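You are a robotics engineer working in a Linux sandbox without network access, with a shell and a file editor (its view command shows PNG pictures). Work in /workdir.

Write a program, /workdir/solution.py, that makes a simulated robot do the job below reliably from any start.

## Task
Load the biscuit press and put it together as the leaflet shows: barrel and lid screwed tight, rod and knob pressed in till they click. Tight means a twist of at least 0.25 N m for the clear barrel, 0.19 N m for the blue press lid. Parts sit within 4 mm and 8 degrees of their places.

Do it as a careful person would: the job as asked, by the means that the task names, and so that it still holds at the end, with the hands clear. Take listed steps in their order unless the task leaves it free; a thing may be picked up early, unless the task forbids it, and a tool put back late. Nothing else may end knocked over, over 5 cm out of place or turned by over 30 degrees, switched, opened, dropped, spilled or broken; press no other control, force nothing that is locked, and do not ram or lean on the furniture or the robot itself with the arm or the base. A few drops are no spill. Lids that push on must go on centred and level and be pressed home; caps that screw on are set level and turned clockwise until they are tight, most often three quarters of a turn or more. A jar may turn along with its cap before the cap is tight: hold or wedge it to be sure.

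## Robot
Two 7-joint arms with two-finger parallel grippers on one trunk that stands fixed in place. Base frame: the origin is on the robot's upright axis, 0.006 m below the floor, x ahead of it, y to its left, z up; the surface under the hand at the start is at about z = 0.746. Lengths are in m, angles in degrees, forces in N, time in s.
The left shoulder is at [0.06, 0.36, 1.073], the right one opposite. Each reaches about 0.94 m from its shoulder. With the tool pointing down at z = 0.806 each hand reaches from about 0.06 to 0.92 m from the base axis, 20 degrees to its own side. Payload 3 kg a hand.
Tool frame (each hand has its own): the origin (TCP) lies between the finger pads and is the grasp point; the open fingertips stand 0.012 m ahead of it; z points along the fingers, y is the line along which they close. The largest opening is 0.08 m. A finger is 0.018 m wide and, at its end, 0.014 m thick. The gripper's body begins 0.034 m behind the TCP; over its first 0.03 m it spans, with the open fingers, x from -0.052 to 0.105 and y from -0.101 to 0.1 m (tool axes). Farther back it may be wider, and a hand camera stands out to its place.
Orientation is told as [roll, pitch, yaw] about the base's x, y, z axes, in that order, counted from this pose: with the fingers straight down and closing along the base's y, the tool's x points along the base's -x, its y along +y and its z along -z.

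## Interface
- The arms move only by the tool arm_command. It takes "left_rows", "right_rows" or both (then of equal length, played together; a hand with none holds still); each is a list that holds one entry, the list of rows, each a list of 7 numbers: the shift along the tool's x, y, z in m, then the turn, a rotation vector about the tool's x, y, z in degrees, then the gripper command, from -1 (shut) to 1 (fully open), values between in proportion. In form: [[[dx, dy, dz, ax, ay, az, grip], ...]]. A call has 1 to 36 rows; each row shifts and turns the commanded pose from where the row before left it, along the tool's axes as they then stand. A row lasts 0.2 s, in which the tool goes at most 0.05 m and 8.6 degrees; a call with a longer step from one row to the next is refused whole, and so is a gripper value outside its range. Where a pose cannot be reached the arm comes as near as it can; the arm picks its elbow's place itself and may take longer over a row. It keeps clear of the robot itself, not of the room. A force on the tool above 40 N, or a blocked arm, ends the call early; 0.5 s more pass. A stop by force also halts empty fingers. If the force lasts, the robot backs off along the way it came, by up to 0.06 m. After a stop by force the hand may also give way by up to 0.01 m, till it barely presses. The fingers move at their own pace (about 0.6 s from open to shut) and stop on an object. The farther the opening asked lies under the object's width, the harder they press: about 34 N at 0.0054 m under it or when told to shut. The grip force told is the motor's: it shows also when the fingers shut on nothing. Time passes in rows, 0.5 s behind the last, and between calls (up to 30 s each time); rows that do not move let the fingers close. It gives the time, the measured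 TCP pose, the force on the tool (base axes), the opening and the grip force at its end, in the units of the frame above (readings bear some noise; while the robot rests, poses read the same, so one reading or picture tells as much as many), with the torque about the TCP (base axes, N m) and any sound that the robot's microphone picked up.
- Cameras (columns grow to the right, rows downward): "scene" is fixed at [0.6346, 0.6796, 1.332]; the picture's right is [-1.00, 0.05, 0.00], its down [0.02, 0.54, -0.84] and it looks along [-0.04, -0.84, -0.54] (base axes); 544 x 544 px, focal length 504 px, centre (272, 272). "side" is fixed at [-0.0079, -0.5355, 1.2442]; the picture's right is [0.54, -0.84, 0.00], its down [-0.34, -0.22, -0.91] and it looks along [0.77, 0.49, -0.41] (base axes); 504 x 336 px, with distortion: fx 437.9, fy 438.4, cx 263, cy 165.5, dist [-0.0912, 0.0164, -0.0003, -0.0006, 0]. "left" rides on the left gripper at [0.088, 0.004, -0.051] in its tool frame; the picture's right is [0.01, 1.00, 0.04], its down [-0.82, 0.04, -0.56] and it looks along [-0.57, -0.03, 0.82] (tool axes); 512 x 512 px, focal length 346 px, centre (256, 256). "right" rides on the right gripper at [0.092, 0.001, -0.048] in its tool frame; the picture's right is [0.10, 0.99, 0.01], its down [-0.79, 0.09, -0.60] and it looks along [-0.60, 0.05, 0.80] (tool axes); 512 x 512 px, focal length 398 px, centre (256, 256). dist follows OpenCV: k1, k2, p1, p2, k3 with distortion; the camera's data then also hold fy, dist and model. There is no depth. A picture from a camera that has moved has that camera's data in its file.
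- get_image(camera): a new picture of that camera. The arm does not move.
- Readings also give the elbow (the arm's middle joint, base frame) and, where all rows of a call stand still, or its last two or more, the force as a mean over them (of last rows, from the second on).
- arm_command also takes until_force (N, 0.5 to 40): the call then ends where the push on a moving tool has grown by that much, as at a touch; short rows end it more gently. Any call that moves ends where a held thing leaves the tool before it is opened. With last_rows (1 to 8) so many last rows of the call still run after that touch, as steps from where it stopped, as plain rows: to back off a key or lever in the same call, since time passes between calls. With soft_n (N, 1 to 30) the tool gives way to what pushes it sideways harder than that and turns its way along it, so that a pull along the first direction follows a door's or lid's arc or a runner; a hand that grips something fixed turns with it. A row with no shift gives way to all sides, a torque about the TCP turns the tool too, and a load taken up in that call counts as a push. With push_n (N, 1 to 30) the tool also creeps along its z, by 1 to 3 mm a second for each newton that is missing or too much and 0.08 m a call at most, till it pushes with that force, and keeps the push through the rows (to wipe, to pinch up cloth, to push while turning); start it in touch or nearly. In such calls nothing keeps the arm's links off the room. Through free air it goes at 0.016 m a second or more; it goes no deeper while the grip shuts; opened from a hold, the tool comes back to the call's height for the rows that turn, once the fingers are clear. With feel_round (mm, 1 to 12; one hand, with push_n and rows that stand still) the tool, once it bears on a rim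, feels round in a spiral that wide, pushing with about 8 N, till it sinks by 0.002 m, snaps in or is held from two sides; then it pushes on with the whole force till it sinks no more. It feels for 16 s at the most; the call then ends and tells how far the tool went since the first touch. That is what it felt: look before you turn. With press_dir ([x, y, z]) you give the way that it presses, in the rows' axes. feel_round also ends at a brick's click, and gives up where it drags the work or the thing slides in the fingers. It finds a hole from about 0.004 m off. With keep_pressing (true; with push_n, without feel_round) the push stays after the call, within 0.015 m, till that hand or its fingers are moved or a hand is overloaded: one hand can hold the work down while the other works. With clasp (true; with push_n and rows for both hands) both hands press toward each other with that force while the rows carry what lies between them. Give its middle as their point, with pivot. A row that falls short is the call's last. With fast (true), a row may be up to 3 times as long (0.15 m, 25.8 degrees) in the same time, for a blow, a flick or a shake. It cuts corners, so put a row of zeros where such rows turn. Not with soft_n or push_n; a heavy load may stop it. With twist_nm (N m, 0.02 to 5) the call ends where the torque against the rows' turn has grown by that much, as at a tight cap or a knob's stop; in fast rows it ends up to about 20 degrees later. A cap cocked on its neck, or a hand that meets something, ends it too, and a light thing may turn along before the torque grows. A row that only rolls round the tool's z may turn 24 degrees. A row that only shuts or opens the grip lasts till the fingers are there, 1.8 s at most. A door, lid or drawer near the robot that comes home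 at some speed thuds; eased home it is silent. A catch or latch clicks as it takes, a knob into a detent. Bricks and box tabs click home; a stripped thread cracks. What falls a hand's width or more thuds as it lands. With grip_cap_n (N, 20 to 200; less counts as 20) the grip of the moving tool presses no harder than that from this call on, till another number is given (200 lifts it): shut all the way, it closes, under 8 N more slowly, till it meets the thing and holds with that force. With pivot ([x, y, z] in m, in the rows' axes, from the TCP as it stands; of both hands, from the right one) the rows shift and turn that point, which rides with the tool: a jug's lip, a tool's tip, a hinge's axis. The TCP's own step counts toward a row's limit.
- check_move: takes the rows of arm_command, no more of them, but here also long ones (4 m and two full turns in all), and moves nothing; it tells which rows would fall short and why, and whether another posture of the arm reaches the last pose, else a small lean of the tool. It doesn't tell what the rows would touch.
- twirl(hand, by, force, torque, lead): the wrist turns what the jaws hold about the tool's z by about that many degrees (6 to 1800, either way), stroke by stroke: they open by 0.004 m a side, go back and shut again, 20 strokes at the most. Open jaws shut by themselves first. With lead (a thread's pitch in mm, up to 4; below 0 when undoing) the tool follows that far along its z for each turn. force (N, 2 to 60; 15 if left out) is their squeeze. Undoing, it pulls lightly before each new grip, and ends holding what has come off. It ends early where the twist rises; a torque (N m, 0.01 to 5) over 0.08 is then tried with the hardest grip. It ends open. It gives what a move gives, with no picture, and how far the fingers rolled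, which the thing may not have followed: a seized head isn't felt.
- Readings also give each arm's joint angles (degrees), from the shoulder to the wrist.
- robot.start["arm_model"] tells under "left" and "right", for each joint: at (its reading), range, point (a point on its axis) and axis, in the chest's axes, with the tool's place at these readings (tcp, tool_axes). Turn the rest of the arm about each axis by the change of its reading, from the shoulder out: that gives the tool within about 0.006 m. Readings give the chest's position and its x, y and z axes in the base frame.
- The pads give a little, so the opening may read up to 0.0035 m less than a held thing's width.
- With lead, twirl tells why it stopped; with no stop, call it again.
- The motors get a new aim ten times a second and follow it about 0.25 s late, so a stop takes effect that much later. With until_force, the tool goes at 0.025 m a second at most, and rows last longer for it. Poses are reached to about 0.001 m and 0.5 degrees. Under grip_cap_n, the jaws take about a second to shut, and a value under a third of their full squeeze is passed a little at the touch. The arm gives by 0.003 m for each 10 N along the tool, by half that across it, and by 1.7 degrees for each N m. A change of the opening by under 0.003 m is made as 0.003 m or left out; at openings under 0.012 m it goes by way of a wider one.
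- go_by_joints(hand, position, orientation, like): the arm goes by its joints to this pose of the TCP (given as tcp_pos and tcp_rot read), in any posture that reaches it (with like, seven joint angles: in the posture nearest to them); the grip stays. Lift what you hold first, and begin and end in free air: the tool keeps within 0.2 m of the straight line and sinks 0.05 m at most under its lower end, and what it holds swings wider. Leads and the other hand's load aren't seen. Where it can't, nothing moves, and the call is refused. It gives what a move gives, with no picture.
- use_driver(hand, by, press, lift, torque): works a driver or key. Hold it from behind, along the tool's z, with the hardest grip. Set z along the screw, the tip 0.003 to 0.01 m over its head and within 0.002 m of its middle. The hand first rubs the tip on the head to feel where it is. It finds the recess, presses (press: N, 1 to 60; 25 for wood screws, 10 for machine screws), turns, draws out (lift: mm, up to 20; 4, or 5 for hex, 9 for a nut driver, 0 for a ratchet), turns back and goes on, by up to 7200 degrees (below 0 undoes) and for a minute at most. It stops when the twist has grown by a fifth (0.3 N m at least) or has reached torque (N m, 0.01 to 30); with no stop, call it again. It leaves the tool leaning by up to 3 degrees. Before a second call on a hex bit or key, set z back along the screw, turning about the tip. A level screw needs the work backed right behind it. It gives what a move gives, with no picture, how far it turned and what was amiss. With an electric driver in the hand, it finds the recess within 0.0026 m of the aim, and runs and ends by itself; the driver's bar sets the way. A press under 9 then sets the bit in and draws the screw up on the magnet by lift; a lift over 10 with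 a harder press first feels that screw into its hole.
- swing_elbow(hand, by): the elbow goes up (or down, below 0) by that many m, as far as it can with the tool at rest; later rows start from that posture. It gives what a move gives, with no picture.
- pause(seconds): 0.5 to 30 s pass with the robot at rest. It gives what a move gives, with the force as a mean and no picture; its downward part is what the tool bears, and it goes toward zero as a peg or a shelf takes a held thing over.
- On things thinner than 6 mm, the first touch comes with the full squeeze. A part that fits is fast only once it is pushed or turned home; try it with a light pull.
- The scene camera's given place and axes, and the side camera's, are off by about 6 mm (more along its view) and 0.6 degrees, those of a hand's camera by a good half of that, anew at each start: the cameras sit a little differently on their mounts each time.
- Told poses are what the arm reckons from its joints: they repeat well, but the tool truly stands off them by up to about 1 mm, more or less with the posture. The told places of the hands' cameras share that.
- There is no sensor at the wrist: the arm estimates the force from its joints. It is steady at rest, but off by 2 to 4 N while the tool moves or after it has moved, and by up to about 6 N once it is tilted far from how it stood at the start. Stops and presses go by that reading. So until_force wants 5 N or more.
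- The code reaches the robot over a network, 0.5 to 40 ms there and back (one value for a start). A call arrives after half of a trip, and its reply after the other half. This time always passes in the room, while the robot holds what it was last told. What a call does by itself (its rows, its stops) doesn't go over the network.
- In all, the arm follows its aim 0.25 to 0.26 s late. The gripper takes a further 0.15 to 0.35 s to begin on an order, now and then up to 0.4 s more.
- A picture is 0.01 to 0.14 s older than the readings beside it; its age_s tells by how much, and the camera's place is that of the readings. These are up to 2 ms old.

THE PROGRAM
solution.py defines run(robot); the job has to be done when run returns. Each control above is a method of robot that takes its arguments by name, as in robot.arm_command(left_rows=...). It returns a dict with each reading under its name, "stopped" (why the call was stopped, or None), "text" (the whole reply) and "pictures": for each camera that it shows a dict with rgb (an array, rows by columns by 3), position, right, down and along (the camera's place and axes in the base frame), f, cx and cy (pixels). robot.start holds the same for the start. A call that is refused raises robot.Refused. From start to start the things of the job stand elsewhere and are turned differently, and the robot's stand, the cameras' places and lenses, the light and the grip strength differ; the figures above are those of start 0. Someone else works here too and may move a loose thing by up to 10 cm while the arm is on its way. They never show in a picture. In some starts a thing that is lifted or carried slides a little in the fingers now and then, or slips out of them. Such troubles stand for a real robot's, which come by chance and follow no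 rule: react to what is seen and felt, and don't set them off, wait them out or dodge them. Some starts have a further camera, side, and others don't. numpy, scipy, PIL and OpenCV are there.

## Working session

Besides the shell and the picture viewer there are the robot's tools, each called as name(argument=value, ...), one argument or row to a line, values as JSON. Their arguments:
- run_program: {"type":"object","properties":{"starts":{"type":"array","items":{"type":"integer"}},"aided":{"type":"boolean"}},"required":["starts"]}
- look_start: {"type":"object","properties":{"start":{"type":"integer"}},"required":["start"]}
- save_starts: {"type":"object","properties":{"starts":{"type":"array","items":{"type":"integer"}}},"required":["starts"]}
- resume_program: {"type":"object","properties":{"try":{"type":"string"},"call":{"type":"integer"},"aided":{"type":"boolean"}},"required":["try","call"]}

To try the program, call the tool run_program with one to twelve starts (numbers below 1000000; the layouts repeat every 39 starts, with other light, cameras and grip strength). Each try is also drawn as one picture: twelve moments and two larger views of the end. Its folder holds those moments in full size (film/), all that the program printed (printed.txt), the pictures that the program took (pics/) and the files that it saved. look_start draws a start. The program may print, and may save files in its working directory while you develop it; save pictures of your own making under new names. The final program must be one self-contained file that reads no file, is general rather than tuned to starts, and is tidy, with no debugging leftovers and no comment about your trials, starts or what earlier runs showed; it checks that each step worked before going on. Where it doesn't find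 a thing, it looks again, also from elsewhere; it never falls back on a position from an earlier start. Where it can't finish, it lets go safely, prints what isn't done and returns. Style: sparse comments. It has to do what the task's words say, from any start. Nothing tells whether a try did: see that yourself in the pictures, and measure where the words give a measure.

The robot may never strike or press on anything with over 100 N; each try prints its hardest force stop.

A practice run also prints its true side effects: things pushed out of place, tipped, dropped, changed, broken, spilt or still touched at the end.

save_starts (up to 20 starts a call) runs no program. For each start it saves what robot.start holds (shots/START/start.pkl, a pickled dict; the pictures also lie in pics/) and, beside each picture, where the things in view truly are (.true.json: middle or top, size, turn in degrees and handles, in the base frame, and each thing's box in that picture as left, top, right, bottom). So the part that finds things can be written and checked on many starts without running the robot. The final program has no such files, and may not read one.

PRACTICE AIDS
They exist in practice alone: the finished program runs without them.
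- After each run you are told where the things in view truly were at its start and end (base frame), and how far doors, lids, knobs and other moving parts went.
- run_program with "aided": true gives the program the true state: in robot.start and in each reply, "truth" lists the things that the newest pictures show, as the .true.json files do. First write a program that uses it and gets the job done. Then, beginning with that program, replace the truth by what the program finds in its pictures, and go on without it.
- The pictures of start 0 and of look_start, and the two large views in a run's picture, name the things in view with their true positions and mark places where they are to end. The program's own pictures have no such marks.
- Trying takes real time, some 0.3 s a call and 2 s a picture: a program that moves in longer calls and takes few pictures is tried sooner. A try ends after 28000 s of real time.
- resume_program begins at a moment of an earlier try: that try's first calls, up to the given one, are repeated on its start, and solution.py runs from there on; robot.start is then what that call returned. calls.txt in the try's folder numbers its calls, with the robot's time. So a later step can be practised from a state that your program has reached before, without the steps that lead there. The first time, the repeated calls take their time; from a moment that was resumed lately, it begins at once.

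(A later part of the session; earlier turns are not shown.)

```bash
cd /workdir; cat dev/core.py dev/parts.py
```

```text
"""Loads and assembles the biscuit press with two arms, guided by the hand cameras."""
import collections
import contextlib
import functools
import itertools

import cv2
import numpy as np
from scipy import ndimage
from scipy.spatial import cKDTree
from scipy.spatial.transform import Rotation

X, Y, Z = np.eye(3)
OPEN = 0.08
TABLE = 0.746
MOUNT_SLACK = 0.003, 0.35  # how far a hand camera may be off its told place and axes


class Trouble(Exception):
    """A step did not work out."""


class Cramped(Trouble):
    """The hand has no room or no reach for a move."""


class Misjudged(Trouble):
    """A close look shows a part lying otherwise than was thought."""


class Slipped(Trouble):
    """A part has left the fingers."""


# Poses are 4 x 4 matrices in the base frame; angles are in degrees.

def unit(v):
    return v / np.maximum(np.linalg.norm(v, axis=-1, keepdims=True), 1e-12)


def shift(v):
    pose = np.eye(4)
    pose[:3, 3] = v
    return pose


def turn(vector, about=(0, 0, 0)):
    pose = np.eye(4)
    pose[:3, :3] = cv2.Rodrigues(np.radians(np.array(vector, float)))[0]
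    pose[:3, 3] = about - pose[:3, :3] @ about
    return pose


def apply(pose, points):
    return points @ pose[:3, :3].T + pose[:3, 3]


def between(a, b):
    """Shift and rotation vector that lead from pose a to pose b, in a's axes."""
    step = np.linalg.solve(a, b)
    return step[:3, 3], Rotation.from_matrix(step[:3, :3]).as_rotvec(degrees=True)


def tool_pose(point, yaw=0, tilt=0):
    """Fingers down and closing level. A positive tilt raises the camera's side."""
    return shift(point) @ turn(Z * yaw) @ turn(Y * (180 + tilt))


def raised(pose, height):
    return shift(Z * height) @ pose


def backed(tool, length):
    return tool @ shift(-Z * length)


def heading(vector):
    return np.degrees(np.arctan2(vector[1], vector[0]))


def subdivide(start, goals, step, swing):
    path = []
    for goal in goals:
        travel = goal[:3, 3] - start[:3, 3]
        spin = between(start, goal)[1]
        count = int(max(np.linalg.norm(travel) / step, np.linalg.norm(spin) / swing) - 1e-6) + 1
        path += [shift(travel * i / count) @ start @ turn(spin * i / count) for i in range(1, count + 1)]
        start = goal
    return path


class Chain:
    """Kinematics of one arm, for many postures at once."""

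    REST = np.array([0, 0, 0, 120, 0, 60, -45.0])

    def __init__(self, model, start):
        chest = shift(start["chest position"])
        chest[:3, :3] = np.transpose(start["chest axes"])
        tool = shift(model["tcp"])
        tool[:3, :3] = np.transpose(model["tool_axes"])
        self.tool = chest @ tool
        self.points = apply(chest, np.array(model["point"]))
        self.axes = unit(np.array(model["axis"]) @ chest[:3, :3].T)
        self.at = np.array(model["at"])
        self.low, self.high = np.transpose(model["range"]) + [[8], [-8]]
        self.low[3], self.low[4], self.high[4] = 42, -125, 125  # elbow not quite stretched, wrist not flipped

    def forward(self, joints):
        pose = np.tile(np.eye(4), (len(joints), 1, 1))
        points, axes = [], []
        for point, axis, angle in zip(self.points, self.axes, np.radians(joints - self.at).T):
            points.append(pose[:, :3, :3] @ point + pose[:, :3, 3])
            axes.append(pose[:, :3, :3] @ axis)
            link = np.tile(np.eye(4), (len(joints), 1, 1))
            link[:, :3, :3] = Rotation.from_rotvec(angle[:, None] * axis).as_matrix()
            link[:, :3, 3] = point - link[:, :3, :3] @ point
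            pose = pose @ link
        return pose @ self.tool, np.stack(points, 1), np.stack(axes, 1)

    def solve(self, goals, rounds=36):
        """Joint angles for each goal, and by how much they miss it."""
        goals = np.reshape(goals, (-1, 4, 4))
        joints = np.tile(self.REST, (len(goals), 1))
        for i in range(rounds):
            tool, points, axes = self.forward(joints)
            spin = Rotation.from_matrix(goals[:, :3, :3] @ tool[:, :3, :3].transpose(0, 2, 1)).as_rotvec()
            error = np.hstack([goals[:, :3, 3] - tool[:, :3, 3], 0.2 * spin])
            rates = np.concatenate([np.cross(axes, tool[:, None, :3, 3] - points), 0.2 * axes], 2)
            jacobian = rates.transpose(0, 2, 1)
            relax = np.radians(self.REST - joints)[..., None] * (0.15 if i < rounds - 6 else 0)
            relax[:, 6] = 0
            step = relax + rates @ np.linalg.solve(jacobian @ rates + 2e-4 * np.eye(6),
                                                   error[..., None] - jacobian @ relax)
            step = np.degrees(step[..., 0])
            joints += step / np.maximum(1, np.abs(step).max(1, keepdims=True) / 20)
            joints[:, :6] = np.clip(joints[:, :6], self.low[:6], self.high[:6])
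        joints[:, 6] = (joints[:, 6] - self.REST[6] + 180) % 360 - 180 + self.REST[6]
        overwound = np.abs(joints[:, 6] - joints[:, 6].clip(self.low[6], self.high[6]))
        return joints, np.linalg.norm(error, axis=1) + 0.0012 * overwound


class Arm:
    def __init__(self, rig, side):
        self.rig, self.side = rig, side
        self.sign = 1 if side == "left" else -1
        self.chain = Chain(rig.reply["arm_model"][side], rig.reply)
        self.aim = self.pose
        self.opening = OPEN
        self.load = {}  # held parts, with their poses in the tool frame
        picture = rig.reply["pictures"][side]
        self.eye = apply(np.linalg.inv(self.pose), np.array(picture["position"]))
        self.along = picture["along"] @ self.pose[:3, :3]
        self.pitch = np.degrees(np.arctan2(-self.along[0], self.along[2]))
        self.mount_error, self.mount_slack = np.zeros(6), MOUNT_SLACK

    def reading(self, name):
        return np.array(self.rig.reply[f"{self.side}_{name}"])

    @property
    def pose(self):
        roll, pitch, yaw = self.reading("tcp_rot")
        return shift(self.reading("tcp_pos")) @ turn(Z * yaw) @ turn(Y * pitch) @ turn(X * roll) @ turn(Y * 180)

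    @property
    def width(self):
        return float(self.reading("gripper_width"))

    @property
    def other(self):
        return next(arm for arm in self.rig.arms if arm is not self)

    def squeeze(self):
        """The grip force, read a few times over, as a light one flickers."""
        forces = []
        for _ in range(3):
            self.play([self.aim] * 2)
            forces.append(self.reading("finger_force"))
        return np.median(forces)

    def gripping(self):
        return self.squeeze() > 0.4 and self.width > 0.002

    def check_load(self):
        if self.load and not self.gripping():
            raise Slipped(f"the {list(self.load)[-1].name} slipped out of the fingers")

    def play(self, poses, **options):
        grip = float(min(1, 2 * self.opening / OPEN - 1))
        rows = [[*np.concatenate(between(a, b)).tolist(), grip] for a, b in zip([self.aim, *poses], poses)]
        self.aim = poses[-1]
        return self.rig.command(**{f"{self.side}_rows": [rows]}, **options)

    def follow(self, path, **options):
        """Plays one row per pose; returns False if the arm stopped early."""
        alarms = 0
        while path:
            piece, path = path[:36], path[36:]
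            if self.play(piece, **options):
                continue
            alarms += 1  # a light grip on a soft part gives false ones
            if "left the tool" not in str(self.rig.reply["stopped"]) or alarms > 12:
                return False
            self.check_load()
            left = [np.linalg.norm(np.hstack(between(self.aim, pose)) * np.repeat([300, 1], 3)) for pose in piece]
            path = subdivide(self.aim, piece[np.argmin(left):], 0.045, 8.5) + path
        return True

    def move(self, *goals, step=0.045, swing=8.4, **options):
        return self.follow(subdivide(self.aim, goals, step, swing), **options)

    def nudge(self, vector, **options):
        return self.move(shift(vector) @ self.aim, **options)

    def trim(self, goal, **options):
        """Moves by what the readings show to be left, which takes out the arm's lag."""
        self.aim = self.pose
        return self.move(goal, **options)

    def align(self, goal):
        for _ in range(6):
            if np.linalg.norm((self.pose - goal)[:2, 3]) > 0.00035:
                self.trim(goal)

    def relax(self):
        """Takes up the usual posture again if the elbow has wandered off; only for use in free air."""
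        robot, usual = self.rig.robot, self.chain.solve(self.pose)[0][0]
        if np.abs(self.reading("joint angles") - usual).max() > 25:
            with contextlib.suppress(robot.Refused):
                self.rig.reply = robot.go_by_joints(hand=self.side, position=self.reading("tcp_pos").tolist(),
                                                    orientation=self.reading("tcp_rot").tolist(), like=usual.tolist())
                self.aim = self.pose

    def lower(self, goal):
        """Goes gently down to the goal; returns False if the tool comes to bear on something first."""
        while not self.trim(goal, step=0.002, until_force=5) and self.pose[2, 3] > goal[2, 3] + 0.0015:
            level = self.pose[2, 3]
            self.nudge(-Z * 0.003, step=0.001)  # the force reading alone gives false alarms
            if level - self.pose[2, 3] < 0.0013:
                self.nudge(Z * 0.003)
                return False
        return True

    def jaws(self, opening, slowly=False):
        self.opening = min(opening, OPEN)
        return self.follow([self.aim], grip_cap_n=20 if slowly else 200)

    def view(self):
        self.follow([self.aim])  # a picture is older than its pose, so the arm has to be at rest
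        picture = self.rig.robot.get_image(camera=self.side)["pictures"][self.side]
        return View(picture, self.pose, self.width, self.mount_error)


class Rig:
    def __init__(self, robot):
        self.robot, self.reply = robot, robot.start
        self.clicks = 0
        self.arms = [Arm(self, "left"), Arm(self, "right")]

    def command(self, **arguments):
        self.reply = self.robot.arm_command(**arguments)
        self.clicks += any(word in str(self.reply.get("heard")) for word in ("snap", "click"))
        cut = self.reply["stopped"] or any("out of reach" in key for key in self.reply)
        for arm in self.arms:
            for part, grip in arm.load.items():
                part.pose = arm.pose @ grip
            if cut:
                arm.aim = arm.pose
        return not cut


# Colour classes: ranges of log(red / green), log(blue / green) and log(brightness / the picture's median).
GREY = (-0.2, 0.2), (-0.25, 0.2), (-0.9, 1.5)
CLEAR = (-0.15, 0.18), (-0.22, 0.15), (-0.6, 0.7)
WHITE = (-0.16, 0.18), (-0.28, 0.15), (-0.15, 1.5)
BLACK = (-0.2, 0.2), (-0.22, 0.2), (-2.5, -0.05)
GOLD = (-0.08, 0.55), (-2.2, -0.25), (-1.4, 1.5)
TAN = (0, 0.45), (-1.3, -0.25), (-0.7, 1.2)
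RED = (0.45, 2.2), (-1.2, 0.35), (-1.8, 0.8)
BLUE = (-1.2, -0.08), (0.15, 1), (-1.4, 1)
MIRROR = (-0.2, 0.45), (-0.7, 0.2), (-1, 1.5)

# Nominal shapes in mm, as tubes (inner radius, outer radius, bottom, top); one common scale is measured.
# A part may start on a stand of some height, have a bar across it, or not lie level when it is on its side.
SHAPES = {
    "foot": dict(tubes=[(24.3, 28.65, 12.5, 25), (20, 28.6, 0, 12.5)], colour=GREY),
    "disc": dict(tubes=[(0, 23.45, 0, 2.8)], colour=GOLD, stand=31),
    "barrel": dict(tubes=[(21, 23, 0, 100), (0, 23.8, 0.5, 9), (0, 23.8, 91, 99.5)], colour=CLEAR),
    "dough": dict(tubes=[(0, 19.3, 0, 79.5)], colour=TAN),
    "piston": dict(tubes=[(0, 20.1, 0, 10), (6.3, 10.4, 10, 28)], colour=WHITE, slump=117),
    "rod": dict(tubes=[(0, 5.9, 0, 65.5), (0, 3.75, 65.5, 92)], colour=MIRROR, stand=4),
    "lid": dict(tubes=[(6.5, 27.8, 21.8, 25.8), (21, 28.7, 10, 21.8), (24.3, 28.7, 0, 10)], colour=BLUE),
    "collar": dict(tubes=[(6.5, 11.65, 0, 17.8)], colour=RED),
    "handle": dict(tubes=[(4.5, 10.7, 0, 15.8)], colour=BLACK, bar=(41.7, 8, 7)),
    "knob": dict(tubes=[(0, 11.65, 10, 18.7), (4, 11.65, 0, 10)], colour=BLUE),
}


class Part:
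    """A part of the press. Its pose is that of its middle, with z along its axis."""

    scale = 1.0

    def __init__(self, name, tubes, colour, stand=0, bar=None, slump=90):
        self.name, self.colour, self.stand, self.bar, self.slump = name, colour, stand, bar, slump
        self.tubes = np.array(tubes, float)
        self.tubes[:, 2:] -= self.tubes[:, 3].max() / 2
        self.reversible = name in ("disc", "barrel", "dough", "collar", "handle")
        self.one_sided = name in ("foot", "piston", "lid", "knob")
        self.pose = None

    @property
    def centre(self):
        return self.pose[:3, 3].copy()

    @property
    def length(self):
        return mm(2 * self.tubes[:, 3].max())

    @property
    def radius(self):
        return mm(self.tubes[:, 1].max())

    @property
    def lying(self):
        return bool(abs(self.pose[2, 2]) < 0.7)

    @property
    def inverted(self):
        return self.pose[2, 2] < -0.7 and not self.reversible

    @property
    def directed(self):
        """Whether it matters how the part is turned on the table."""
        return self.lying or bool(self.bar)

    def faces(self):
        """For each face that the part can rest on, the usual one first, the ways it may be turned."""
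        yaws = [turn(Z * yaw) for yaw in range(0, 180 if self.reversible else 360, 10)]
        upright, lying = yaws if self.bar else yaws[:1], [yaw @ turn(X * self.slump) for yaw in yaws]
        if self.bar:  # on its edge it rocks on the hub until an end touches
            lying = [rest @ turn(Z * rock) for rest in lying for rock in (4, -4)]
        faces = {"barrel": [lying, upright], "disc": [upright]}.get(self.name, [upright, lying])
        return faces + [[turn(X * 180)]] * self.one_sided

    def toppled(self, pose):
        """The pose turned onto the nearest face that the part can rest on."""
        tilt = np.degrees(np.arccos(np.clip(pose[2, 2], -1, 1)))
        fall = min(np.subtract((0, self.slump, 180), tilt), key=abs)
        return turn(unit(np.cross(Z, pose[:3, 2])) * fall, pose[:3, 3]) @ pose

    def holds(self, local, margin):
        """Which points (nominal mm, in the part's frame) lie in the part grown by the margin."""
        spread, height = np.hypot(local[..., 0], local[..., 1]), local[..., 2]
        inside = (np.abs(local) < np.add(self.bar, margin)).all(-1) if self.bar else False
        for inner, outer, bottom, top in self.tubes + np.array([-1, 1, -1, 1]) * margin:
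            inside = inside | (spread > inner) & (spread < outer) & (height > bottom) & (height < top)
        return inside

    def gaps(self, points, pose):
        """How far the points lie outside the part's bounds."""
        x, y, z = np.abs(apply(np.linalg.inv(pose), points)).T
        spread = np.hypot((x - mm(self.bar[0] - 7)).clip(0) if self.bar else x, y)
        return np.hypot((spread - self.radius).clip(0), (z - self.length / 2).clip(0))

    def hides(self, points, eye, pose, margin=-0.25):
        local, eye = (apply(np.linalg.inv(pose), p) / mm(1) for p in (points, eye))
        steps = np.linspace(0.8, 10, 40)[:, None, None] ** 2
        return self.holds(local + unit(eye - local) * steps, margin).any(0)

    def outline(self, pose, eye, spacing):
        """Points and directions of the edges that show from the eye."""
        toward = apply(np.linalg.inv(pose), eye) / mm(1)
        points, tangents = [], []

        def line(a, b):
            count = max(2, int(np.linalg.norm(b - a) / spacing))
            points.append(np.linspace(a, b, 2 * count + 1)[1::2])
            tangents.append(np.tile(unit(b - a), (count, 1)))

        rims = [rim for tube in self.tubes for rim in itertools.product(tube[:2], tube[2:])]
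        for radius, height in rims:
            if radius and rims.count((radius, height)) == 1:  # flush joints do not show
                spokes = circle(np.linspace(0, 360, max(12, int(6.3 * radius / spacing)), endpoint=False))
                points.append(radius * spokes + Z * height)
                tangents.append(np.cross(Z, spokes))
        for inner, outer, bottom, top in self.tubes:
            spread = np.hypot(*toward[:2])
            for radius in (outer, inner * (self.colour is CLEAR)):
                if 0 < radius < spread:
                    for side in circle(heading(toward) + np.degrees(np.arccos(radius / spread)) * np.array([-1, 1])):
                        line(radius * side + Z * bottom, radius * side + Z * top)
        if self.bar:
            box = corners(np.negative(self.bar), self.bar)
            for a, b in itertools.combinations(box, 2):
                if (a != b).sum() == 1:
                    line(a, b)
        points, tangents = apply(pose, mm(np.concatenate(points))), np.concatenate(tangents) @ pose[:3, :3].T
        shown = np.linalg.norm(np.cross(tangents, unit(eye - points)), axis=1) > 0.3
        if self.colour is not CLEAR:
            shown &= ~self.hides(points, eye, pose)
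        return points[shown], tangents[shown]

    def surface(self, pose=None):
        """Points spread over the outside."""
        points = []
        if self.bar:
            points += [corners(np.negative(self.bar), self.bar) * [share, 1, 1] for share in np.linspace(0.3, 1, 5)]
        for _, outer, bottom, top in self.tubes:
            rim = outer * circle(np.linspace(0, 360, int(outer) + 4, endpoint=False))
            points += [rim + Z * height for height in np.linspace(bottom, top, int((top - bottom) / 9) + 2)]
        return apply(self.pose if pose is None else pose, mm(np.concatenate(points)))

    def bulk(self):
        """Points spread over the outside and through the inside."""
        return np.concatenate([self.centre + share * (self.surface() - self.centre) for share in (1, 0.6, 0.2)])

    def patch(self, pose):
        """Points that show the part's colour."""
        inner, outer, bottom, top = self.tubes[0]
        if self.bar or abs(pose[2, 2]) < 0.7:
            end = X * self.bar[0] if self.bar else Z * self.tubes[:, 3].max()
            return apply(pose, mm(np.linspace(-0.7 * end, 0.7 * end, 12)))
        height = (top + bottom) / 2 + np.sign(pose[2, 2]) * max(0, (top - bottom) / 2 - 3)
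        return apply(pose, mm(circle(np.arange(0, 360, 30)) * max(0.7 * outer, (inner + outer) / 2) + Z * height))


def mm(nominal):
    return nominal * Part.scale / 1000


def circle(angles):
    angles = np.radians(angles)
    return np.stack([np.cos(angles), np.sin(angles), 0 * angles], -1)
```

```bash
cd /workdir; ls resume.txt; cat tools/lib.py | head -70; grep -n "STEP\|FAILED\|TROUBLE\|refined" runs/077_start5017/trace.txt | cut -c1-170 | head -30
```

```text
import os; os.environ['OMP_NUM_THREADS']='1'
import pickle, json, glob, sys, time
from PIL import Image
for _m in 'core parts view find scene plan task main'.split():
    exec(compile(open(f'/workdir/dev/{_m}.py').read(), f'/workdir/dev/{_m}.py', 'exec'))
np.set_printoptions(precision=4, suppress=True, linewidth=160)
def F(v, k=1000, d=1): return '[' + ' '.join(f'{x * k:.{d}f}' for x in np.ravel(v)) + ']'
class Run:
    def __init__(s, name):
        s.dir = glob.glob(f'/workdir/runs/{name}')[0]
        s.log, s.fits = pickle.load(open(s.dir + '/log.pkl', 'rb'))[:2]
        files = [f for f in sorted(glob.glob(s.dir + '/pics/*.png'), key=lambda f: int(os.path.basename(f).split('_')[0])) if not os.path.basename(f).startswith('000')]
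        s.byn = {e['n']: e for e in s.log}
        files = [f for f in files if 'scene' not in f]
        for e, f in zip(s.log, files if s.log[0]['n'] < 10 else files[len(files) - len(s.log):]): e['file'] = f
        s.errors = {}
    def view(s, n, error=None):
        e = s.byn[n]
        if os.path.exists(f'{s.dir}/more/{n}.png'): e['file'] = f'{s.dir}/more/{n}.png'
        if 'cam' in e: m, f, c = e['cam']; p = dict(position=m[:3, 3], right=m[:3, 0], down=m[:3, 1], along=m[:3, 2], f=f, cx=c[0] + .5, cy=c[1] + .5)
        else: p = json.load(open(e['file'][:-4] + '.json'))
        p['rgb'] = np.array(Image.open(e['file']).convert('RGB'))
        if error is None: error = s.errors.setdefault((e['side'], e['error'].tobytes()), e['error'].copy())
        v = View(p, e['tool'], e['width'], error); v.n = n; v.side = e['side']; v.e = e
        if 'other' in e and not e['load']:
            for low, high in finger_boxes(e['other'][1]):
                box = apply(e['other'][0], corners(low - 0.001, high + 0.001))
                if ((box - v.position) @ v.axes[2]).min() > 0.02: v.blank(box)
        return v
    def stations(s, first=0, count=12):
        vs = [s.view(e['n']) for e in s.log[first:first + 3 * count]]
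        return [(vs[i + 1], vs[i], vs[i + 2]) for i in range(0, len(vs), 3)]
def draw(view, items, cover=(), zoom=2):
    im = cv2.resize(view.image.astype(np.uint8), None, fx=zoom, fy=zoom, interpolation=cv2.INTER_CUBIC)
    for part, pose, col in items:
        for u, v in view.project(edges(part, pose, view, 1.5, cover)[0]):
            if abs(u) < 2000 and abs(v) < 2000: cv2.circle(im, (int(round((u + .5) * zoom - .5)), int(round((v + .5) * zoom - .5))), 1 if zoom > 1 else 0, col, -1)
    return im
def cloudmap(scene, path, px=1000):
    im = np.full((int(1.0 * px), int(1.5 * px), 3), 255, np.uint8)
    def uv(p): return int((0.75 - p[1]) * px), int((1.15 - p[0]) * px)
    if len(scene.bare):
        for c in scene.CELLS[scene.bare]: cv2.circle(im, uv(c), 4, (235, 235, 220), -1)
    cl = scene.clutter[np.argsort(scene.clutter[:, 2])]
    cols = cv2.applyColorMap(np.uint8(np.clip(cl[:, 2] / 0.1, 0, 1) * 255)[:, None], cv2.COLORMAP_JET)[:, 0, ::-1]
    for p, c in zip(cl, cols): cv2.circle(im, uv(p), 2, tuple(map(int, c)), -1)
    for part in scene.placed():
        for p in part.surface(): cv2.circle(im, uv(p), 1, (0, 0, 0), -1)
        cv2.putText(im, part.name, uv(part.centre), 0, 0.45, (200, 0, 200), 1)
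    Image.fromarray(im).save(path)
def survey_of(r, first=0, count=12):
    views, scans = [], []
    for i in range(count):
        st = r.stations(first + 3 * i, 1)[0]; views.append(st[0]); scans.append(stereo(st[0], st[1:]))
    return views, scans
1:STEP 0 look over the table
50:STEP 109 stand the foot
73: < set_down 131 TROUBLE the foot slipped out of the fingers
74:FAILED 131 stand the foot Slipped('the foot slipped out of the fingers') ['stand_foot', 'set_down', 'go', 'travel', 'follow', 'check_load']
122:STEP 247 stand the foot
163:STEP 307 lay in the star disc
185:  fit refined foot [323, 326, 329] moved [-0.0 -0.1 0.0] rot 0.0 err [1.1 -0.3 0.6] tilt 0  score 0.65 0.64
201:  fit refined disc [347, 350] moved [-0.1 -0.2 0.2] rot 0.0 err [-0.0 3.0 3.7] tilt 0  score 0.23 0.14
202:FAILED 350 lay in the star disc Trouble('the disc is not in its place') ['fit_disc', 'add', 'check']
244:STEP 460 lay in the star disc
260: < pick 472 TROUBLE the fingers missed the disc
261:FAILED 472 lay in the star disc Trouble('the fingers missed the disc') ['fit_disc', 'add', 'insert', 'take', 'pick']
306:STEP 584 lay in the star disc
308: < pick 584 TROUBLE there is no room to take the disc
310: < pick 584 TROUBLE there is no room to take the disc
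312: < pick 584 TROUBLE there is no room to take the disc
350: < pick 623 TROUBLE the disc is not where it was seen
351:FAILED 623 lay in the star disc Trouble('the disc is not where it was seen') ['fit_disc', 'add', 'insert', 'take', 'pick', 'locate']
393:STEP 732 lay in the star disc
395: < pick 732 TROUBLE there is no room to take the disc
397: < pick 732 TROUBLE there is no room to take the disc
399: < pick 732 TROUBLE there is no room to take the disc
435: < pick 769 TROUBLE the disc is not where it was seen
436:FAILED 769 lay in the star disc Trouble('the disc is not where it was seen') ['fit_disc', 'add', 'insert', 'take', 'pick', 'locate']
478:STEP 878 lay in the star disc
480: < pick 878 TROUBLE there is no room to take the disc
482: < pick 878 TROUBLE there is no room to take the disc
484: < pick 878 TROUBLE there is no room to take the disc
520: < pick 915 TROUBLE the disc is not where it was seen
521:FAILED 915 lay in the star disc Trouble('the disc is not where it was seen') ['fit_disc', 'add', 'insert', 'take', 'pick', 'locate']ls: cannot access 'resume.txt': No such file or directory
```

```bash
cd /workdir; cat dev/scene.py
```

```text
def distance(points, to):
    return cKDTree(to).query(points)[0] if len(to) else np.full(len(points), 9.0)


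def confirmed(clouds, distinct):
    """The points, thinned out, that show in two scans or lie on a wide surface that differs from the table."""
    cloud = np.concatenate(clouds)
    cloud = cloud[(cloud[:, 0] > 0.2) & (cloud[:, 0] < 1.2) & (np.abs(cloud[:, 1]) < 0.85) & (cloud[:, 2] > 0.0075)]
    size = np.where(cloud[:, 2:] > 0.11, 0.01, 0.005)
    cloud = np.unique(np.round(cloud / size) * size, axis=0)
    distinct = np.unique(np.round(distinct / 0.01) * 0.01, axis=0)
    witnesses = sum(distance(cloud, own) < 0.005 + 0.03 * cloud[:, 2] for own in clouds)
    return cloud[(witnesses > 1) | (cKDTree(distinct).query_ball_point(cloud, 0.025, return_length=True) > 16)]


def without_specks(cloud):
    cells = tuple(np.round(cloud[:, :2] / 0.005 + [0, 175]).astype(int).T)
    ground = np.zeros((250, 350), bool)
    ground[cells] = True
    ground = ndimage.binary_opening(ndimage.binary_closing(ground, np.ones((2, 2))), np.ones((4, 4)))
    crowd = cKDTree(cloud).query_ball_point(cloud, 0.04, return_length=True)
    return cloud[np.where(cloud[:, 2] > 0.11, crowd > 12, ndimage.binary_dilation(ground)[cells])]


def front_edge(views, level):
    """The inward normal and the offset of the table's front edge, a long straight step up in brightness."""
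    points = square(100, 0.004) * [0.6, 1, 1] + [0.36, 0, level]
    steps = count = 0
    for view in views:
        seen = view.sees(points - X * 0.005) & view.sees(points + X * 0.005)
        outer, inner = (sample(view.hues, view.project(points + X * side))[:, 2] for side in (-0.005, 0.005))
        steps, count = steps + seen * np.clip(inner - outer, -0.3, 0.3), count + seen
    found = []
    for normal in circle(np.arange(-35, 35, 0.5)):
        votes, bounds = np.histogram(points @ normal, 100, (0.1, 0.58), weights=steps / (count + 0.5))
        found.append((votes.max(), normal, bounds[votes.argmax() + 1]))
    return max(found, key=lambda item: item[0])[1:]


class Scene:
    """What is known of the table and of the things on it."""

    CELLS = np.stack(np.meshgrid(np.arange(0.2, 1, 0.008), np.arange(-0.72, 0.72, 0.008), [0]), -1).reshape(-1, 3)
    PLAINEST_FIRST = "lid dough disc piston knob collar foot handle rod barrel".split()

    def __init__(self):
        self.parts = {name: Part(name, **shape) for name, shape in SHAPES.items()}
        self.press = []
        self.table = None
        self.edge = X, 0
        self.clutter = self.bare = np.zeros((0, 3))  # heights count from the table
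        self.mistakes = collections.defaultdict(list)
        self.handled = set()
        self.looks = collections.defaultdict(lambda: 0.3)  # how well each part showed at first
        self.disc_place = np.zeros(2)  # at first, on the block that also holds the rod
        self.backdrop = []  # the first survey's pictures, with the parts blanked

    @property
    def level(self):
        return self.table or TABLE

    def inset(self, points):
        """How far the points lie behind the table's front edge."""
        return points @ self.edge[0] - self.edge[1]

    def set_table(self, level):
        self.table = level
        for part in self.placed():
            if part not in self.press:
                part.pose[2, 3] = self.resting(part, part.pose)[2, 3]

    def placed(self):
        return [part for part in self.parts.values() if part.pose is not None]

    def marks(self):
        """The parts of the press that show well enough to find it by."""
        return [part for part in self.press if part.name not in ("disc", "barrel", "dough")] or self.press

    def resting(self, part, pose):
        return shift(Z * (self.table + mm(part.stand) - part.surface(pose)[:, 2].min())) @ pose

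    def obstacles(self, skip=()):
        points = self.clutter + Z * self.level
        for part in skip:
            if part.stand:  # the block that it stands on is flat, whatever the scan's noise says
                away = np.linalg.norm(points[:, :2] - part.centre[:2], axis=1) > 0.075
                points = points[away | (points[:, 2] > self.table + 0.045)]
        return np.concatenate([points, *[part.surface() for part in self.placed() if part not in skip]])

    def read(self, views, scans):
        """Takes in a survey: pictures, each with its stereo scan."""
        first = self.table is None
        if first:
            self.table = np.median([level for level, _ in scans])
        eyes = [view.position for view in views]
        clouds = [eye + (points - eye) * (eye[2] - self.table) / (eye[2] - level) - Z * self.table
                  for eye, (level, points) in zip(eyes, scans)]
        distinct = [cloud[~view.shows_table(cloud + Z * self.table)] for view, cloud in zip(views, clouds)]
        self.clutter = confirmed(clouds, np.concatenate(distinct))
        cells = self.CELLS + Z * self.table
        self.bare = sum(view.sees(cells) * (view.shows_table(cells) - 0.3) for view in views) > 0
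        self.edge = front_edge(views, self.table)
        self.bare &= self.inset(cells) > 0.02
        if first:
            self.gauge(views)
        else:
            self.update(views)
        self.clutter = without_specks(self.clutter)

    def gauge(self, views):
        """Finds the parts for the first time; the plainest ones give the scale and the table's height."""
        gauges = []
        for name in self.PLAINEST_FIRST:
            part = self.parts[name]
            if not self.spot(part, views):
                continue
            growth = self.sharpen(part, views, 0.006, 0.05)
            if len(gauges) < 4:
                height = self.resting(part, part.pose)[2, 3] - self.table
                gauges.append([Part.scale * growth, part.centre[2] - growth * height])
                Part.scale, self.table = np.median(gauges, 0)
            self.set_table(self.table)
            self.discount(part)
            self.looks[part] = max(0.22, self.presence(part, part.pose, views))
            if part.name == "disc":
                self.disc_place = part.centre[:2]
        self.backdrop = views
        for view, part in itertools.product(views, self.placed()):
            view.blank(part.centre + 1.3 * (part.surface() - part.centre))

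    def update(self, views):
        """Searches for the parts that are no longer where they were."""
        if self.press:
            self.follow_press(views)
        loose = [part for part in map(self.parts.get, self.PLAINEST_FIRST) if part not in self.press]
        lost = [part for part in loose if part.pose is None or self.doubts(part, part.pose)
                or self.presence(part, part.pose, views) < 0.7 * self.looks[part]]
        for part in self.placed():
            if part not in lost:
                self.discount(part)
        for part in lost:
            before = part.pose
            found = self.spot(part, views, lost)
            if found:
                self.sharpen(part, views)
                self.discount(part)
            if part.name == "barrel" and found and not part.lying and before is not None and abs(before[2, 2]) > 0.9:
                part.pose[:3, :3] = turn(X * 180 * (before[2, 2] < 0))[:3, :3]
            elif part.name == "barrel":
                part.reversible = True

    def follow_press(self, views):
        marks = [part for part in self.marks() if part.name in ("foot", "lid")]
        offsets = square(7, 0.0025)
        found = []
        for tile in square(3, 0.035):
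            scores = agreement([(part, shift(tile) @ part.pose) for part in marks], views, offsets)
            found.append((scores.max(), tile + offsets[scores.argmax()]))
        score, offset = max(found, key=lambda item: item[0])
        if score < 0.15:
            raise Trouble("the press is not to be seen")
        for part in self.press:
            part.pose = shift(offset) @ part.pose

    def doubts(self, part, pose):
        return sum(np.linalg.norm(pose[:2, 3] - wrong[:2]) < 0.012 for wrong in self.mistakes[part])

    def presence(self, part, pose, views):
        """How well the views show the part at about that pose."""
        found = [np.max(match(part, pose, view, square(3, 0.0015), self.press), 1)
                 for view in views if view.sees(pose[:3, 3])]
        return sum(score * sight for score, sight in found) / (0.5 + sum(sight for _, sight in found))

    def sharpen(self, part, views, rise=0, growth=0):
        near = [view for view in views if view.sees(part.centre)] or views
        freedom = 0.01, 0.01, rise, 0, 0, 8 * part.directed, growth
        part.pose, result = fit_either_way(part, near, freedom, (0.002, 0.25))
        return 1 + result.growth

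    def discount(self, part):
        """Takes the points that belong to the part out of the clutter."""
        shell = part.bulk() - Z * self.table
        heights, top = self.clutter[:, 2], shell[:, 2].max()
        own = distance(self.clutter[:, :2], shell[:, :2]) < 0.012 + 0.15 * np.minimum(heights, top)
        own &= (heights > 0.032 * bool(part.stand)) & (heights < 1.3 * top + 0.02)
        self.clutter = self.clutter[~own]

    def rod_likelihood(self, pose, views):
        """The polished rod mirrors what is round it, but when it stands its tip and shoulder shine."""
        rod = self.parts["rod"]
        spots = apply(pose, mm(rod.tubes[:, 3:]) * Z)
        glints = [sample(view.glints, view.project(spots)).mean() for view in views if view.sees(spots).all()]
        gleam = np.clip(7 * sum(glints) / (len(glints) + 0.5), 0.3, 1.3) if pose[2, 2] > 0.9 else 0.8
        in_block = rod.stand and abs(np.linalg.norm(pose[:2, 3] - self.disc_place) - mm(73)) < 0.02
        return 2 * gleam if in_block else gleam

    def spot(self, part, views, lost=()):
        """Gives the part its likeliest place, or none; returns whether there is one."""
        nowhere = 0.13, part.stand, None
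        _, part.stand, part.pose = max(nowhere, *self.candidates(part, views, lost), key=lambda item: item[0])
        return part.pose is not None

    def candidates(self, part, views, lost):
        """Scores, stand heights and poses from a search for the part: first as it usually rests, then on any face."""
        moved = part.pose is not None and self.presence(part, part.pose, views) < 0.17
        taken = np.concatenate([np.zeros((0, 2)), *[other.bulk()[:, :2] for other in self.placed()
                                                    if other not in (part, *lost, *self.press[1:])]])
        flat, heights = self.CELLS[:, :2], self.clutter[:, 2]
        vacant = distance(flat, taken) > 0.008
        solid = without_specks(self.clutter)
        cluttered = distance(flat, solid[:, :2]) < 0.004
        vacant &= distance(flat, solid[solid[:, 2] > 0.14, :2]) > 0.06

        def weight(pose):
            """How likely the place is: near the last one, and with bare table round it."""
            near = np.linalg.norm(flat - pose[:2, 3], axis=1) < 0.09
            ring = np.abs(distance(flat[near], part.surface(pose)[:, :2]) - 0.026) < 0.008
            crowded = cluttered[near][ring].sum() / max(1, ring.sum())
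            apart = 0 if part.pose is None else np.linalg.norm(pose[:2, 3] - part.centre[:2])
            likely = np.interp(apart, [0.11, 0.4], [1, 0.7]) * (1 if part.stand else 1 - 0.8 * crowded)
            likely *= 0.5 ** (min(distance(pose[None, :2, 3], taken)[0], self.inset(pose[:3, 3])) < 0.008)
            return likely * (self.rod_likelihood(pose, views) if part.name == "rod" else 1)

        found = [(0, part.stand, None)]
        usual, *others = part.faces()
        for face, part.stand in [(usual, part.stand), *[(face, 0) for face in [usual] * bool(part.stand) + others]]:
            rests = [self.resting(part, rest) for rest in face]
            top = part.surface(rests[0])[:, 2].max() - self.table
            where = vacant.copy()
            if len(rests) > 1 and part.colour is not BLACK:  # plain black gives no depth
                fitting = (heights > 0.8 * top - 0.008) & (heights < top + 0.02)
                where &= distance(flat, self.clutter[fitting, :2]) < max(part.length / 2, 0.035)
            if moved:
                where |= vacant & (np.linalg.norm(flat - part.centre[:2], axis=1) < 0.15)
            prior = 1 if face is usual else 0.9
            scored = [(prior * score * weight(pose), pose)
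                      for score, pose in search(part, views, rests, self.CELLS[where], self.press)]
            for score, pose in sorted(scored, key=lambda item: -item[0])[:60]:
                if moved or part in self.handled:  # what looked like the part before it moved is something else
                    score -= 0.8 * weight(pose) * max(0, self.presence(part, pose, self.backdrop) - 0.05)
                found.append((score * 0.6 ** (0 if moved else self.doubts(part, pose)), part.stand, pose))
            if not lost and max(item[0] for item in found) > 0.22:
                break
        return found

    def free_spots(self, wish, skip=(), apart=0.17):
        """Bare places on the table, the best first: roomy, near the wished place, and away from anything tall."""
        things = self.obstacles(skip) - Z * self.table
        flat = self.CELLS[:, :2]
        room = distance(flat, np.concatenate([things[things[:, 2] > 0.008, :2], flat[~self.bare]]))
        cost = (np.linalg.norm(flat - wish, axis=1) + 4 * (0.07 - room).clip(0)
                + 2 * (0.13 - distance(flat, things[things[:, 2] > 0.04, :2])).clip(0)
                + 2 * (0.22 - distance(flat, things[things[:, 2] > 0.11, :2])).clip(0)
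                + 4 * (apart - distance(flat, [part.centre[:2] for part in self.press if part not in skip])).clip(0))
        cost[room < 0.042] = np.inf
        while np.isfinite(cost.min()):
            best = self.CELLS[cost.argmin()]
            yield best
            cost[np.linalg.norm(self.CELLS - best, axis=1) < 0.04] = np.inf
```

```bash
cd /workdir; cat dev/dbg.py | sed -n 1,123p | cut -c1-220; cat dev/plan.py | sed -n 100,172p
```

```text
import pickle, traceback, time, os, json
T = {}; TRIALS = []; LOG = []; FITS = []; STATES = {}; N = [0]; OUT = open('trace.txt', 'w')
def say(*a): print(*a, file=OUT, flush=True)
def _f(v, k=1000, d=1): return '[' + ' '.join(f'{x * k:.{d}f}' for x in np.ravel(v)) + ']'
class Spy:
    def __init__(s, robot):
        s.r = robot; s.start = s.take(robot.start); s.Refused = robot.Refused; s.resumed = s.start.get('t', 9) > 1
        if s.resumed: s.start = pickle.load(open('/workdir/runs/%s/log.pkl' % open('/workdir/resume.txt').read().split()[0], 'rb'))[3]
    def take(s, r):
        for t in r.get('truth', []):
            n = t['name'].split()[-1] if t['name'] != 'chilled dough log' else 'dough'; t['call'] = N[0]; T[n] = t
        return r
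    def get_image(s, **a): N[0] += 1; return s.take(s.r.get_image(**a))
    def go_by_joints(s, **a): 
        h = a['hand']; was = _f(JOB.rig.reply[h + '_joint angles'], 1, 0)
        try: l = s.take(s.r.go_by_joints(**a))
        except s.Refused as e: say('  . JOINTS refused', was, e); raise
        N[0] += 1; say('  .', N[0], 'JOINTS', h[0], round(l['t']), was, _f(l[h + '_joint angles'], 1, 0), l['stopped'] or ''); return l
    def arm_command(s, **a):
        N[0] += 1; l = s.take(s.r.arm_command(**a)); h = 'left' if 'left_rows' in a else 'right'; o = 'right' if h == 'left' else 'left'
        ex = {k[:60]: str(v)[:(30 if 'changed by as much' in str(v) else 75 if k == 'stopped' else 160)] for k, v in l.items() if not k.startswith(('stops so far', 'hardest press', 'stopped in', 'left_', 'right_', 'chest
        who = [f.name for f in traceback.extract_stack() if f.name not in ('play', 'follow', 'move', 'command', 'arm_command', 'w', '<lambda>', '__enter__', '__exit__')][-2:]
        if who[-1] == 'view': return l
        say('  .', N[0], '/'.join(who), h[0], len(a[h + '_rows'][0]), round(l['t']), _f(l[h + '_tcp_pos']), _f(l[h + '_tcp_rot'], 1, 0), 'F', _f(l[h + '_force'], 1, 0), 'Tz', l[h + '_torque'][2], l[o + '_torque'][2], *([
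        return l
_view = Arm.view
def view(a):
    v = _view(a); v.n = N[0]; v.side = a.side
    if len(LOG) > 160: os.makedirs('more', exist_ok=True); cv2.imwrite(f'more/{N[0]}.png', v.image[..., ::-1].astype(np.uint8))
    LOG.append(dict(n=N[0], cam=(v.told.copy(), v.focal, v.centre), side=a.side, other=(a.other.pose, a.other.width), tool=v.tool, width=v.width, error=a.mount_error.copy(), k=Part.scale, table=JOB.scene.table, load={p.n
                    poses={p.name: p.pose.copy() for p in JOB.scene.placed()}, press=[p.name for p in JOB.press], T={n: t for n, t in T.items() if n in SHAPES}))
    return v
Arm.view = view
_fit = fit
def fit(group, views, freedom, *a, **k):
    r = _fit(group, views, freedom, *a, **k); who = [f.name for f in traceback.extract_stack() if f.name[0] != '<' and f.name != 'fit_either_way'][-2]; p = group[-1]; c = (r.motion @ p.pose)[:3, 3]; A = k.get('axes', np.
    if not views or who in ('spot', 'sharpen') or who == 'fitted' and traceback.extract_stack()[-3].name == '<lambda>': return r
    who = who.replace('fitted', 'calibrate')
    if who == 'locate' and p.bar and r.score < 0.35: return r
    FITS.append(dict(who=who, group={q.name: q.pose.copy() for q in group}, views=[v.n for v in views], freedom=freedom, cover={q.name: q.pose.copy() for q in k.get('cover', ())}, result=tuple(r)))
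    t = T.get(p.name)
    if who == 'fit_press' and len(views) == 1 and 'axes' in k: say('   side', views[0].n, _f((c - p.centre) @ A), '%.2f' % r.score); return r
    say('  fit', who, p.name, [v.n for v in views][-3:], 'moved', _f((c - p.centre) @ A), 'rot %.1f' % sum(between(np.eye(4), r.motion)[1] @ A), ('err %s%s tilt %s' % (_f((c - t['centre']) @ A), '' if t['call'] >= views[
    return r
def snapshot(name):
    S = JOB.scene
    STATES[N[0]] = dict(name=name, k=Part.scale, table=S.table, clutter=S.clutter, bare=S.bare, press=[p.name for p in S.press], clicks=JOB.rig.clicks,
        rev=S.parts['barrel'].reversible, parts={n: (None if p.pose is None else p.pose.copy(), p.stand) for n, p in S.parts.items()}, reply={k: v for k, v in JOB.rig.reply.items() if k not in ('pictures', 'truth')},
        arms=[dict(aim=a.aim.copy(), opening=a.opening, mount_error=a.mount_error.copy(), mount_slack=a.mount_slack, eye=a.eye, pitch=a.pitch, load={p.name: g for p, g in a.load.items()}) for a in JOB.arms])
def restore(job, st):
    S = job.scene; Part.scale, S.table, S.clutter, S.bare = st['k'], st['table'], st['clutter'], st['bare']; S.press[:] = [S.parts[n] for n in st['press']]
    for n, (pose, stand) in st['parts'].items(): S.parts[n].pose, S.parts[n].stand = pose, stand
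    S.parts['barrel'].reversible = st.get('rev', True)
    for a, d in zip(job.arms, st['arms']): a.__dict__.update(d); a.load = {S.parts[n]: g for n, g in d['load'].items()}
def wrap(cls, name):
    f = getattr(cls, name)
    def w(s, *a, **k):
        say(' >', name, N[0], *[getattr(x, 'name', None) or getattr(x, 'side', None) or (x if isinstance(x, str) else '') for x in a])
        try: return f(s, *a, **k)
        except Trouble as e: say(' <', name, N[0], 'TROUBLE', e); raise
    setattr(cls, name, w)
for _n in 'survey pick set_down screw try_lid sink click tighten_lid tighten_barrel'.split(): wrap(Job, _n)
_cand = Scene.candidates
def candidates(s, *a): s.found = _cand(s, *a); return s.found
Scene.candidates = candidates
_spot = Scene.spot
def spot(s, part, views, lost=()):
    r = _spot(s, part, views, lost); t = T.get(part.name); f = sorted(s.found, key=lambda x: -x[0]); b = f[0]
    rival = next((x[0] for x in f if x[2] is not None and np.linalg.norm(x[2][:3, 3] - b[2][:3, 3]) > 0.03), 0) if b[2] is not None else 0
    say('   spot', part.name, r and _f(part.centre, d=0), r and 'z%.1f' % part.pose[2, 2], part.stand, 'score %.2f rival %.2f' % (b[0], rival), *(['err', _f(part.centre - t['centre'], d=0) if r else t['centre'], 'tilt', 
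    return r
Scene.spot = spot
_update = Scene.update
def update(s, views):
    say('   presence', *['%s %.2f' % (p.name, s.presence(p, p.pose, views)) + ('/%.0f' % (1e3 * np.linalg.norm(p.centre - T[p.name]['centre'])) if p.name in T else '') for p in s.placed() if p not in s.press[1:]])
    _update(s, views)
    if s.press and 'foot' in T: say('   press err', _f(s.press[0].centre - T['foot']['centre']), 'score %.2f' % agreement([(p, p.pose) for p in s.press if p.name in ('foot', 'lid')], views, np.zeros((1, 3)))[0])
Scene.update = update
_sight = Job.sight
def sight(s, arm, mate, views):
    (p, g), = arm.load.items(); _sight(s, arm, mate, views); h = arm.load[p]; A = turn(Z * (heading(arm.pose[:3, 1]) - 90))[:3, :3]
    d = between(np.eye(4), h @ np.linalg.inv(g))[1]; msg = ['  SIGHT', p.name, 'shift', _f(((arm.pose @ h)[:3, 3] - (arm.pose @ g)[:3, 3]) @ A), 'turn', _f(d, 1, 1)]
    if p.name in T and mate.name in T and min(T[p.name]['call'], T[mate.name]['call']) >= views[0].n:
        true = np.array(T[p.name]['centre']) - T[mate.name]['centre']
        msg += ['relerr', _f(((arm.pose @ h)[:3, 3] - mate.centre - true) @ A), 'blind', _f(((arm.pose @ g)[:3, 3] - mate.centre - true) @ A), 'tilt', T[p.name].get('tilt')]
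    say(*msg)
Job.sight = sight
_init = Job.__init__; _steps = Job.steps
def init(s, r):
    global JOB; JOB = s; _init(s, r)
def steps(s):
    def one(name, step):
        def w():
            snapshot(name); say('STEP', N[0], name)
            try: step()
            except Exception as e:
                snapshot(name); say('FAILED', N[0], name, repr(e)[:200], [f.name for f in traceback.extract_tb(e.__traceback__) if f.name not in ('w', '<lambda>', '__enter__')]); raise
        return name, w
    out = [one(*x) for x in _steps(s)]
    if s.rig.robot.resumed:
        d, n = open('/workdir/resume.txt').read().split()[:2]; N[0] = int(n); sts = pickle.load(open(f'/workdir/runs/{d}/log.pkl', 'rb'))[2]; st = sts[max(k for k in sts if k <= N[0])]; restore(s, st); s.rig.reply = st['
        if 'exec' in open('/workdir/resume.txt').read():
            s.rig.reply = s.rig.robot.r.start
            for a in s.arms: a.aim = a.pose
            exec(open("/workdir/exp.py").read(), globals(), dict(s=s)); return []
        out = out[[x[0] for x in out].index(st['name']) - ('back' in open('/workdir/resume.txt').read()):]
        if 'only' in open('/workdir/resume.txt').read(): out = out[:int(open('/workdir/resume.txt').read().split('only')[1].split()[0])]
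        if 'enrol' in open('/workdir/resume.txt').read():
            p = s.parts[open('/workdir/resume.txt').read().split('enrol')[1].split()[0]]; p.pose = np.eye(4); s.enrol(p)
        if 'recover' in open('/workdir/resume.txt').read(): s.free_hands(); s.survey()
    return out
Job.__init__ = init; Job.steps = steps
_run = run
def run(robot):
    try:
        _run(Spy(robot))
        if T: JOB.rig.robot.get_image(camera='scene')
    except Exception: say('CRASH', traceback.format_exc()); print('CRASH')
    say('END t %.0f k %.4f table %.4f cpu %.0f' % (JOB.rig.reply['t'], Part.scale, JOB.scene.table or 0, time.process_time()))
    if 'foot' in T: say('SEAT', *[f"{n} {_f(np.array(T[n]['centre']) - [*T['foot']['centre'][:2], JOB.seat(p)], d=0)}{T[n].get('tilt') or ''}" for n, p in JOB.parts.items() if n in T and p in JOB.press])
    pickle.dump((LOG, FITS, STATES, {k: v for k, v in JOB.rig.robot.start.items() if k != 'truth'}), open('log.pkl', 'wb'))
        return subdivide(start, [*first, *stops, *last, goal], 0.02 if arm.load else 0.04, 8.4)

    def travel(self, arm, goal, opening=None):
        """Moves through free air, as low as is safe."""
        if opening is not None:
            arm.opening = min(opening, OPEN)
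        if abs(arm.reading("joint angles")[4]) > 145:
            self.unwind(arm)
        way = goal[:3, 3] - arm.pose[:3, 3]
        if arm.load and way[2] > 0.04 and np.hypot(*way[:2]) > 0.16:  # a load is carried low and lifted late
            with contextlib.suppress(Cramped):
                self.travel(arm, shift(-0.12 * unit(way * [1, 1, 0]) + Z * (0.005 - way[2])) @ goal)
        width = max(arm.width, arm.opening)
        best = (-1, None)
        low, top = sorted((arm.pose[2, 3], goal[2, 3]))
        heights = [0, *np.arange(low + 0.06, top - 0.03, 0.07)[:2], *(top + np.array([0, 0.04, 0.09, 0.15, 0.22, 0.3]))]
        for straight, inward, height in itertools.product((True, False), (0, 0.15), heights):
            path = self.route(arm, goal, height, straight, inward)
            rooms = self.room(arm, [arm.pose, *subdivide(arm.pose, path, 0.014, 8.5)], width, stretch=0.008)[0]
            wanted = min(0.024 if arm.load else 0.015, 0.8 * rooms[0], 0.8 * rooms[-1])
            first = np.argmax(rooms > 0)
            best = max(best, (rooms[min(first, 3):].min(), path), key=lambda item: item[0])
            if best[0] >= max(wanted, 1e-6 if rooms[0] > 0 else 0.005):
                break
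        if best[0] <= 0:
            if self.sidestep(arm, width):
                return self.travel(arm, goal)
            raise Cramped("there is no free way for the hand")
        arm.aim = arm.pose
        if not arm.follow(best[1]):
            kind = Trouble if "force" in str(arm.rig.reply["stopped"]) else Cramped
            raise kind(f"the {arm.side} arm stopped on its way")

    def unwind(self, arm):
        """Rights a wrist that has flipped over, high above the table: it bends the other way and rolls back."""
        for _ in range(30):
            if arm.pose[2, 3] < TABLE + 0.28:
                arm.trim(raised(arm.pose, 0.04))
        flipped = arm.reading("joint angles")
        bent, righted = ([*flipped[:4], roll, 35, flipped[6]] for roll in (flipped[4], 0))
        arm.move(*arm.chain.forward(np.vstack([np.linspace(flipped, bent, 12), np.linspace(bent, righted, 24)]))[0])

    def sidestep(self, arm, width):
        """Gets the hand out from under what keeps it from rising; returns whether it did."""
        ways = np.vstack([np.zeros(3), 0.04 * circle(np.arange(0, 360, 30))])
        paths = [shift(way * min(1, i / 4) + Z * 0.01 * max(0, i - 4)) @ arm.pose for way in ways for i in range(1, 20)]
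        rooms = self.room(arm, paths, width, stretch=0.008)[0].reshape(len(ways), -1).min(1)
        return rooms[0] < 0.002 and rooms.max() > 0.005 and arm.trim(shift(ways[rooms.argmax()]) @ arm.pose, step=0.01)

    def station(self, arm, x, y, lean):
        """The tool pose that puts the camera high over a place on the arm's side, leaning ahead."""
        tool = tool_pose((0, 0, 0), 0, arm.pitch - lean)
        return shift([x, y * arm.sign, TABLE + 0.425] - tool[:3, :3] @ arm.eye) @ tool

    def watch(self, arm, point, bearing):
        """Puts the camera where it sees the point from the side, from about that bearing."""
        things = self.scene.obstacles([*self.scene.press, *arm.other.load])
        options = []
        for swing, reach, slope in itertools.product(range(-24, 25, 12), (0.215, 0.245, 0.28, 0.32), (13, 20, 26, 33)):
            eye = point + reach * (circle(bearing + swing) + Z * np.tan(np.radians(slope)))
            tool = tool_pose((0, 0, 0), bearing + swing + 180, slope + arm.pitch - 85)
            hidden = distance(np.linspace(point, eye, 20)[6:], things).min() < 0.025
            cost = abs(swing) + 300 * reach + 2 * abs(slope - 26) + 60 * hidden
            options.append((cost, arm, [shift(eye - tool[:3, :3] @ arm.eye) @ tool]))
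        self.go(options, OPEN)

    def park(self, arm):
        goal = self.station(arm, *PARKING)
        if np.linalg.norm(between(arm.pose, goal)[0]) > 0.03:
            self.travel(arm, goal)
        arm.relax()
```

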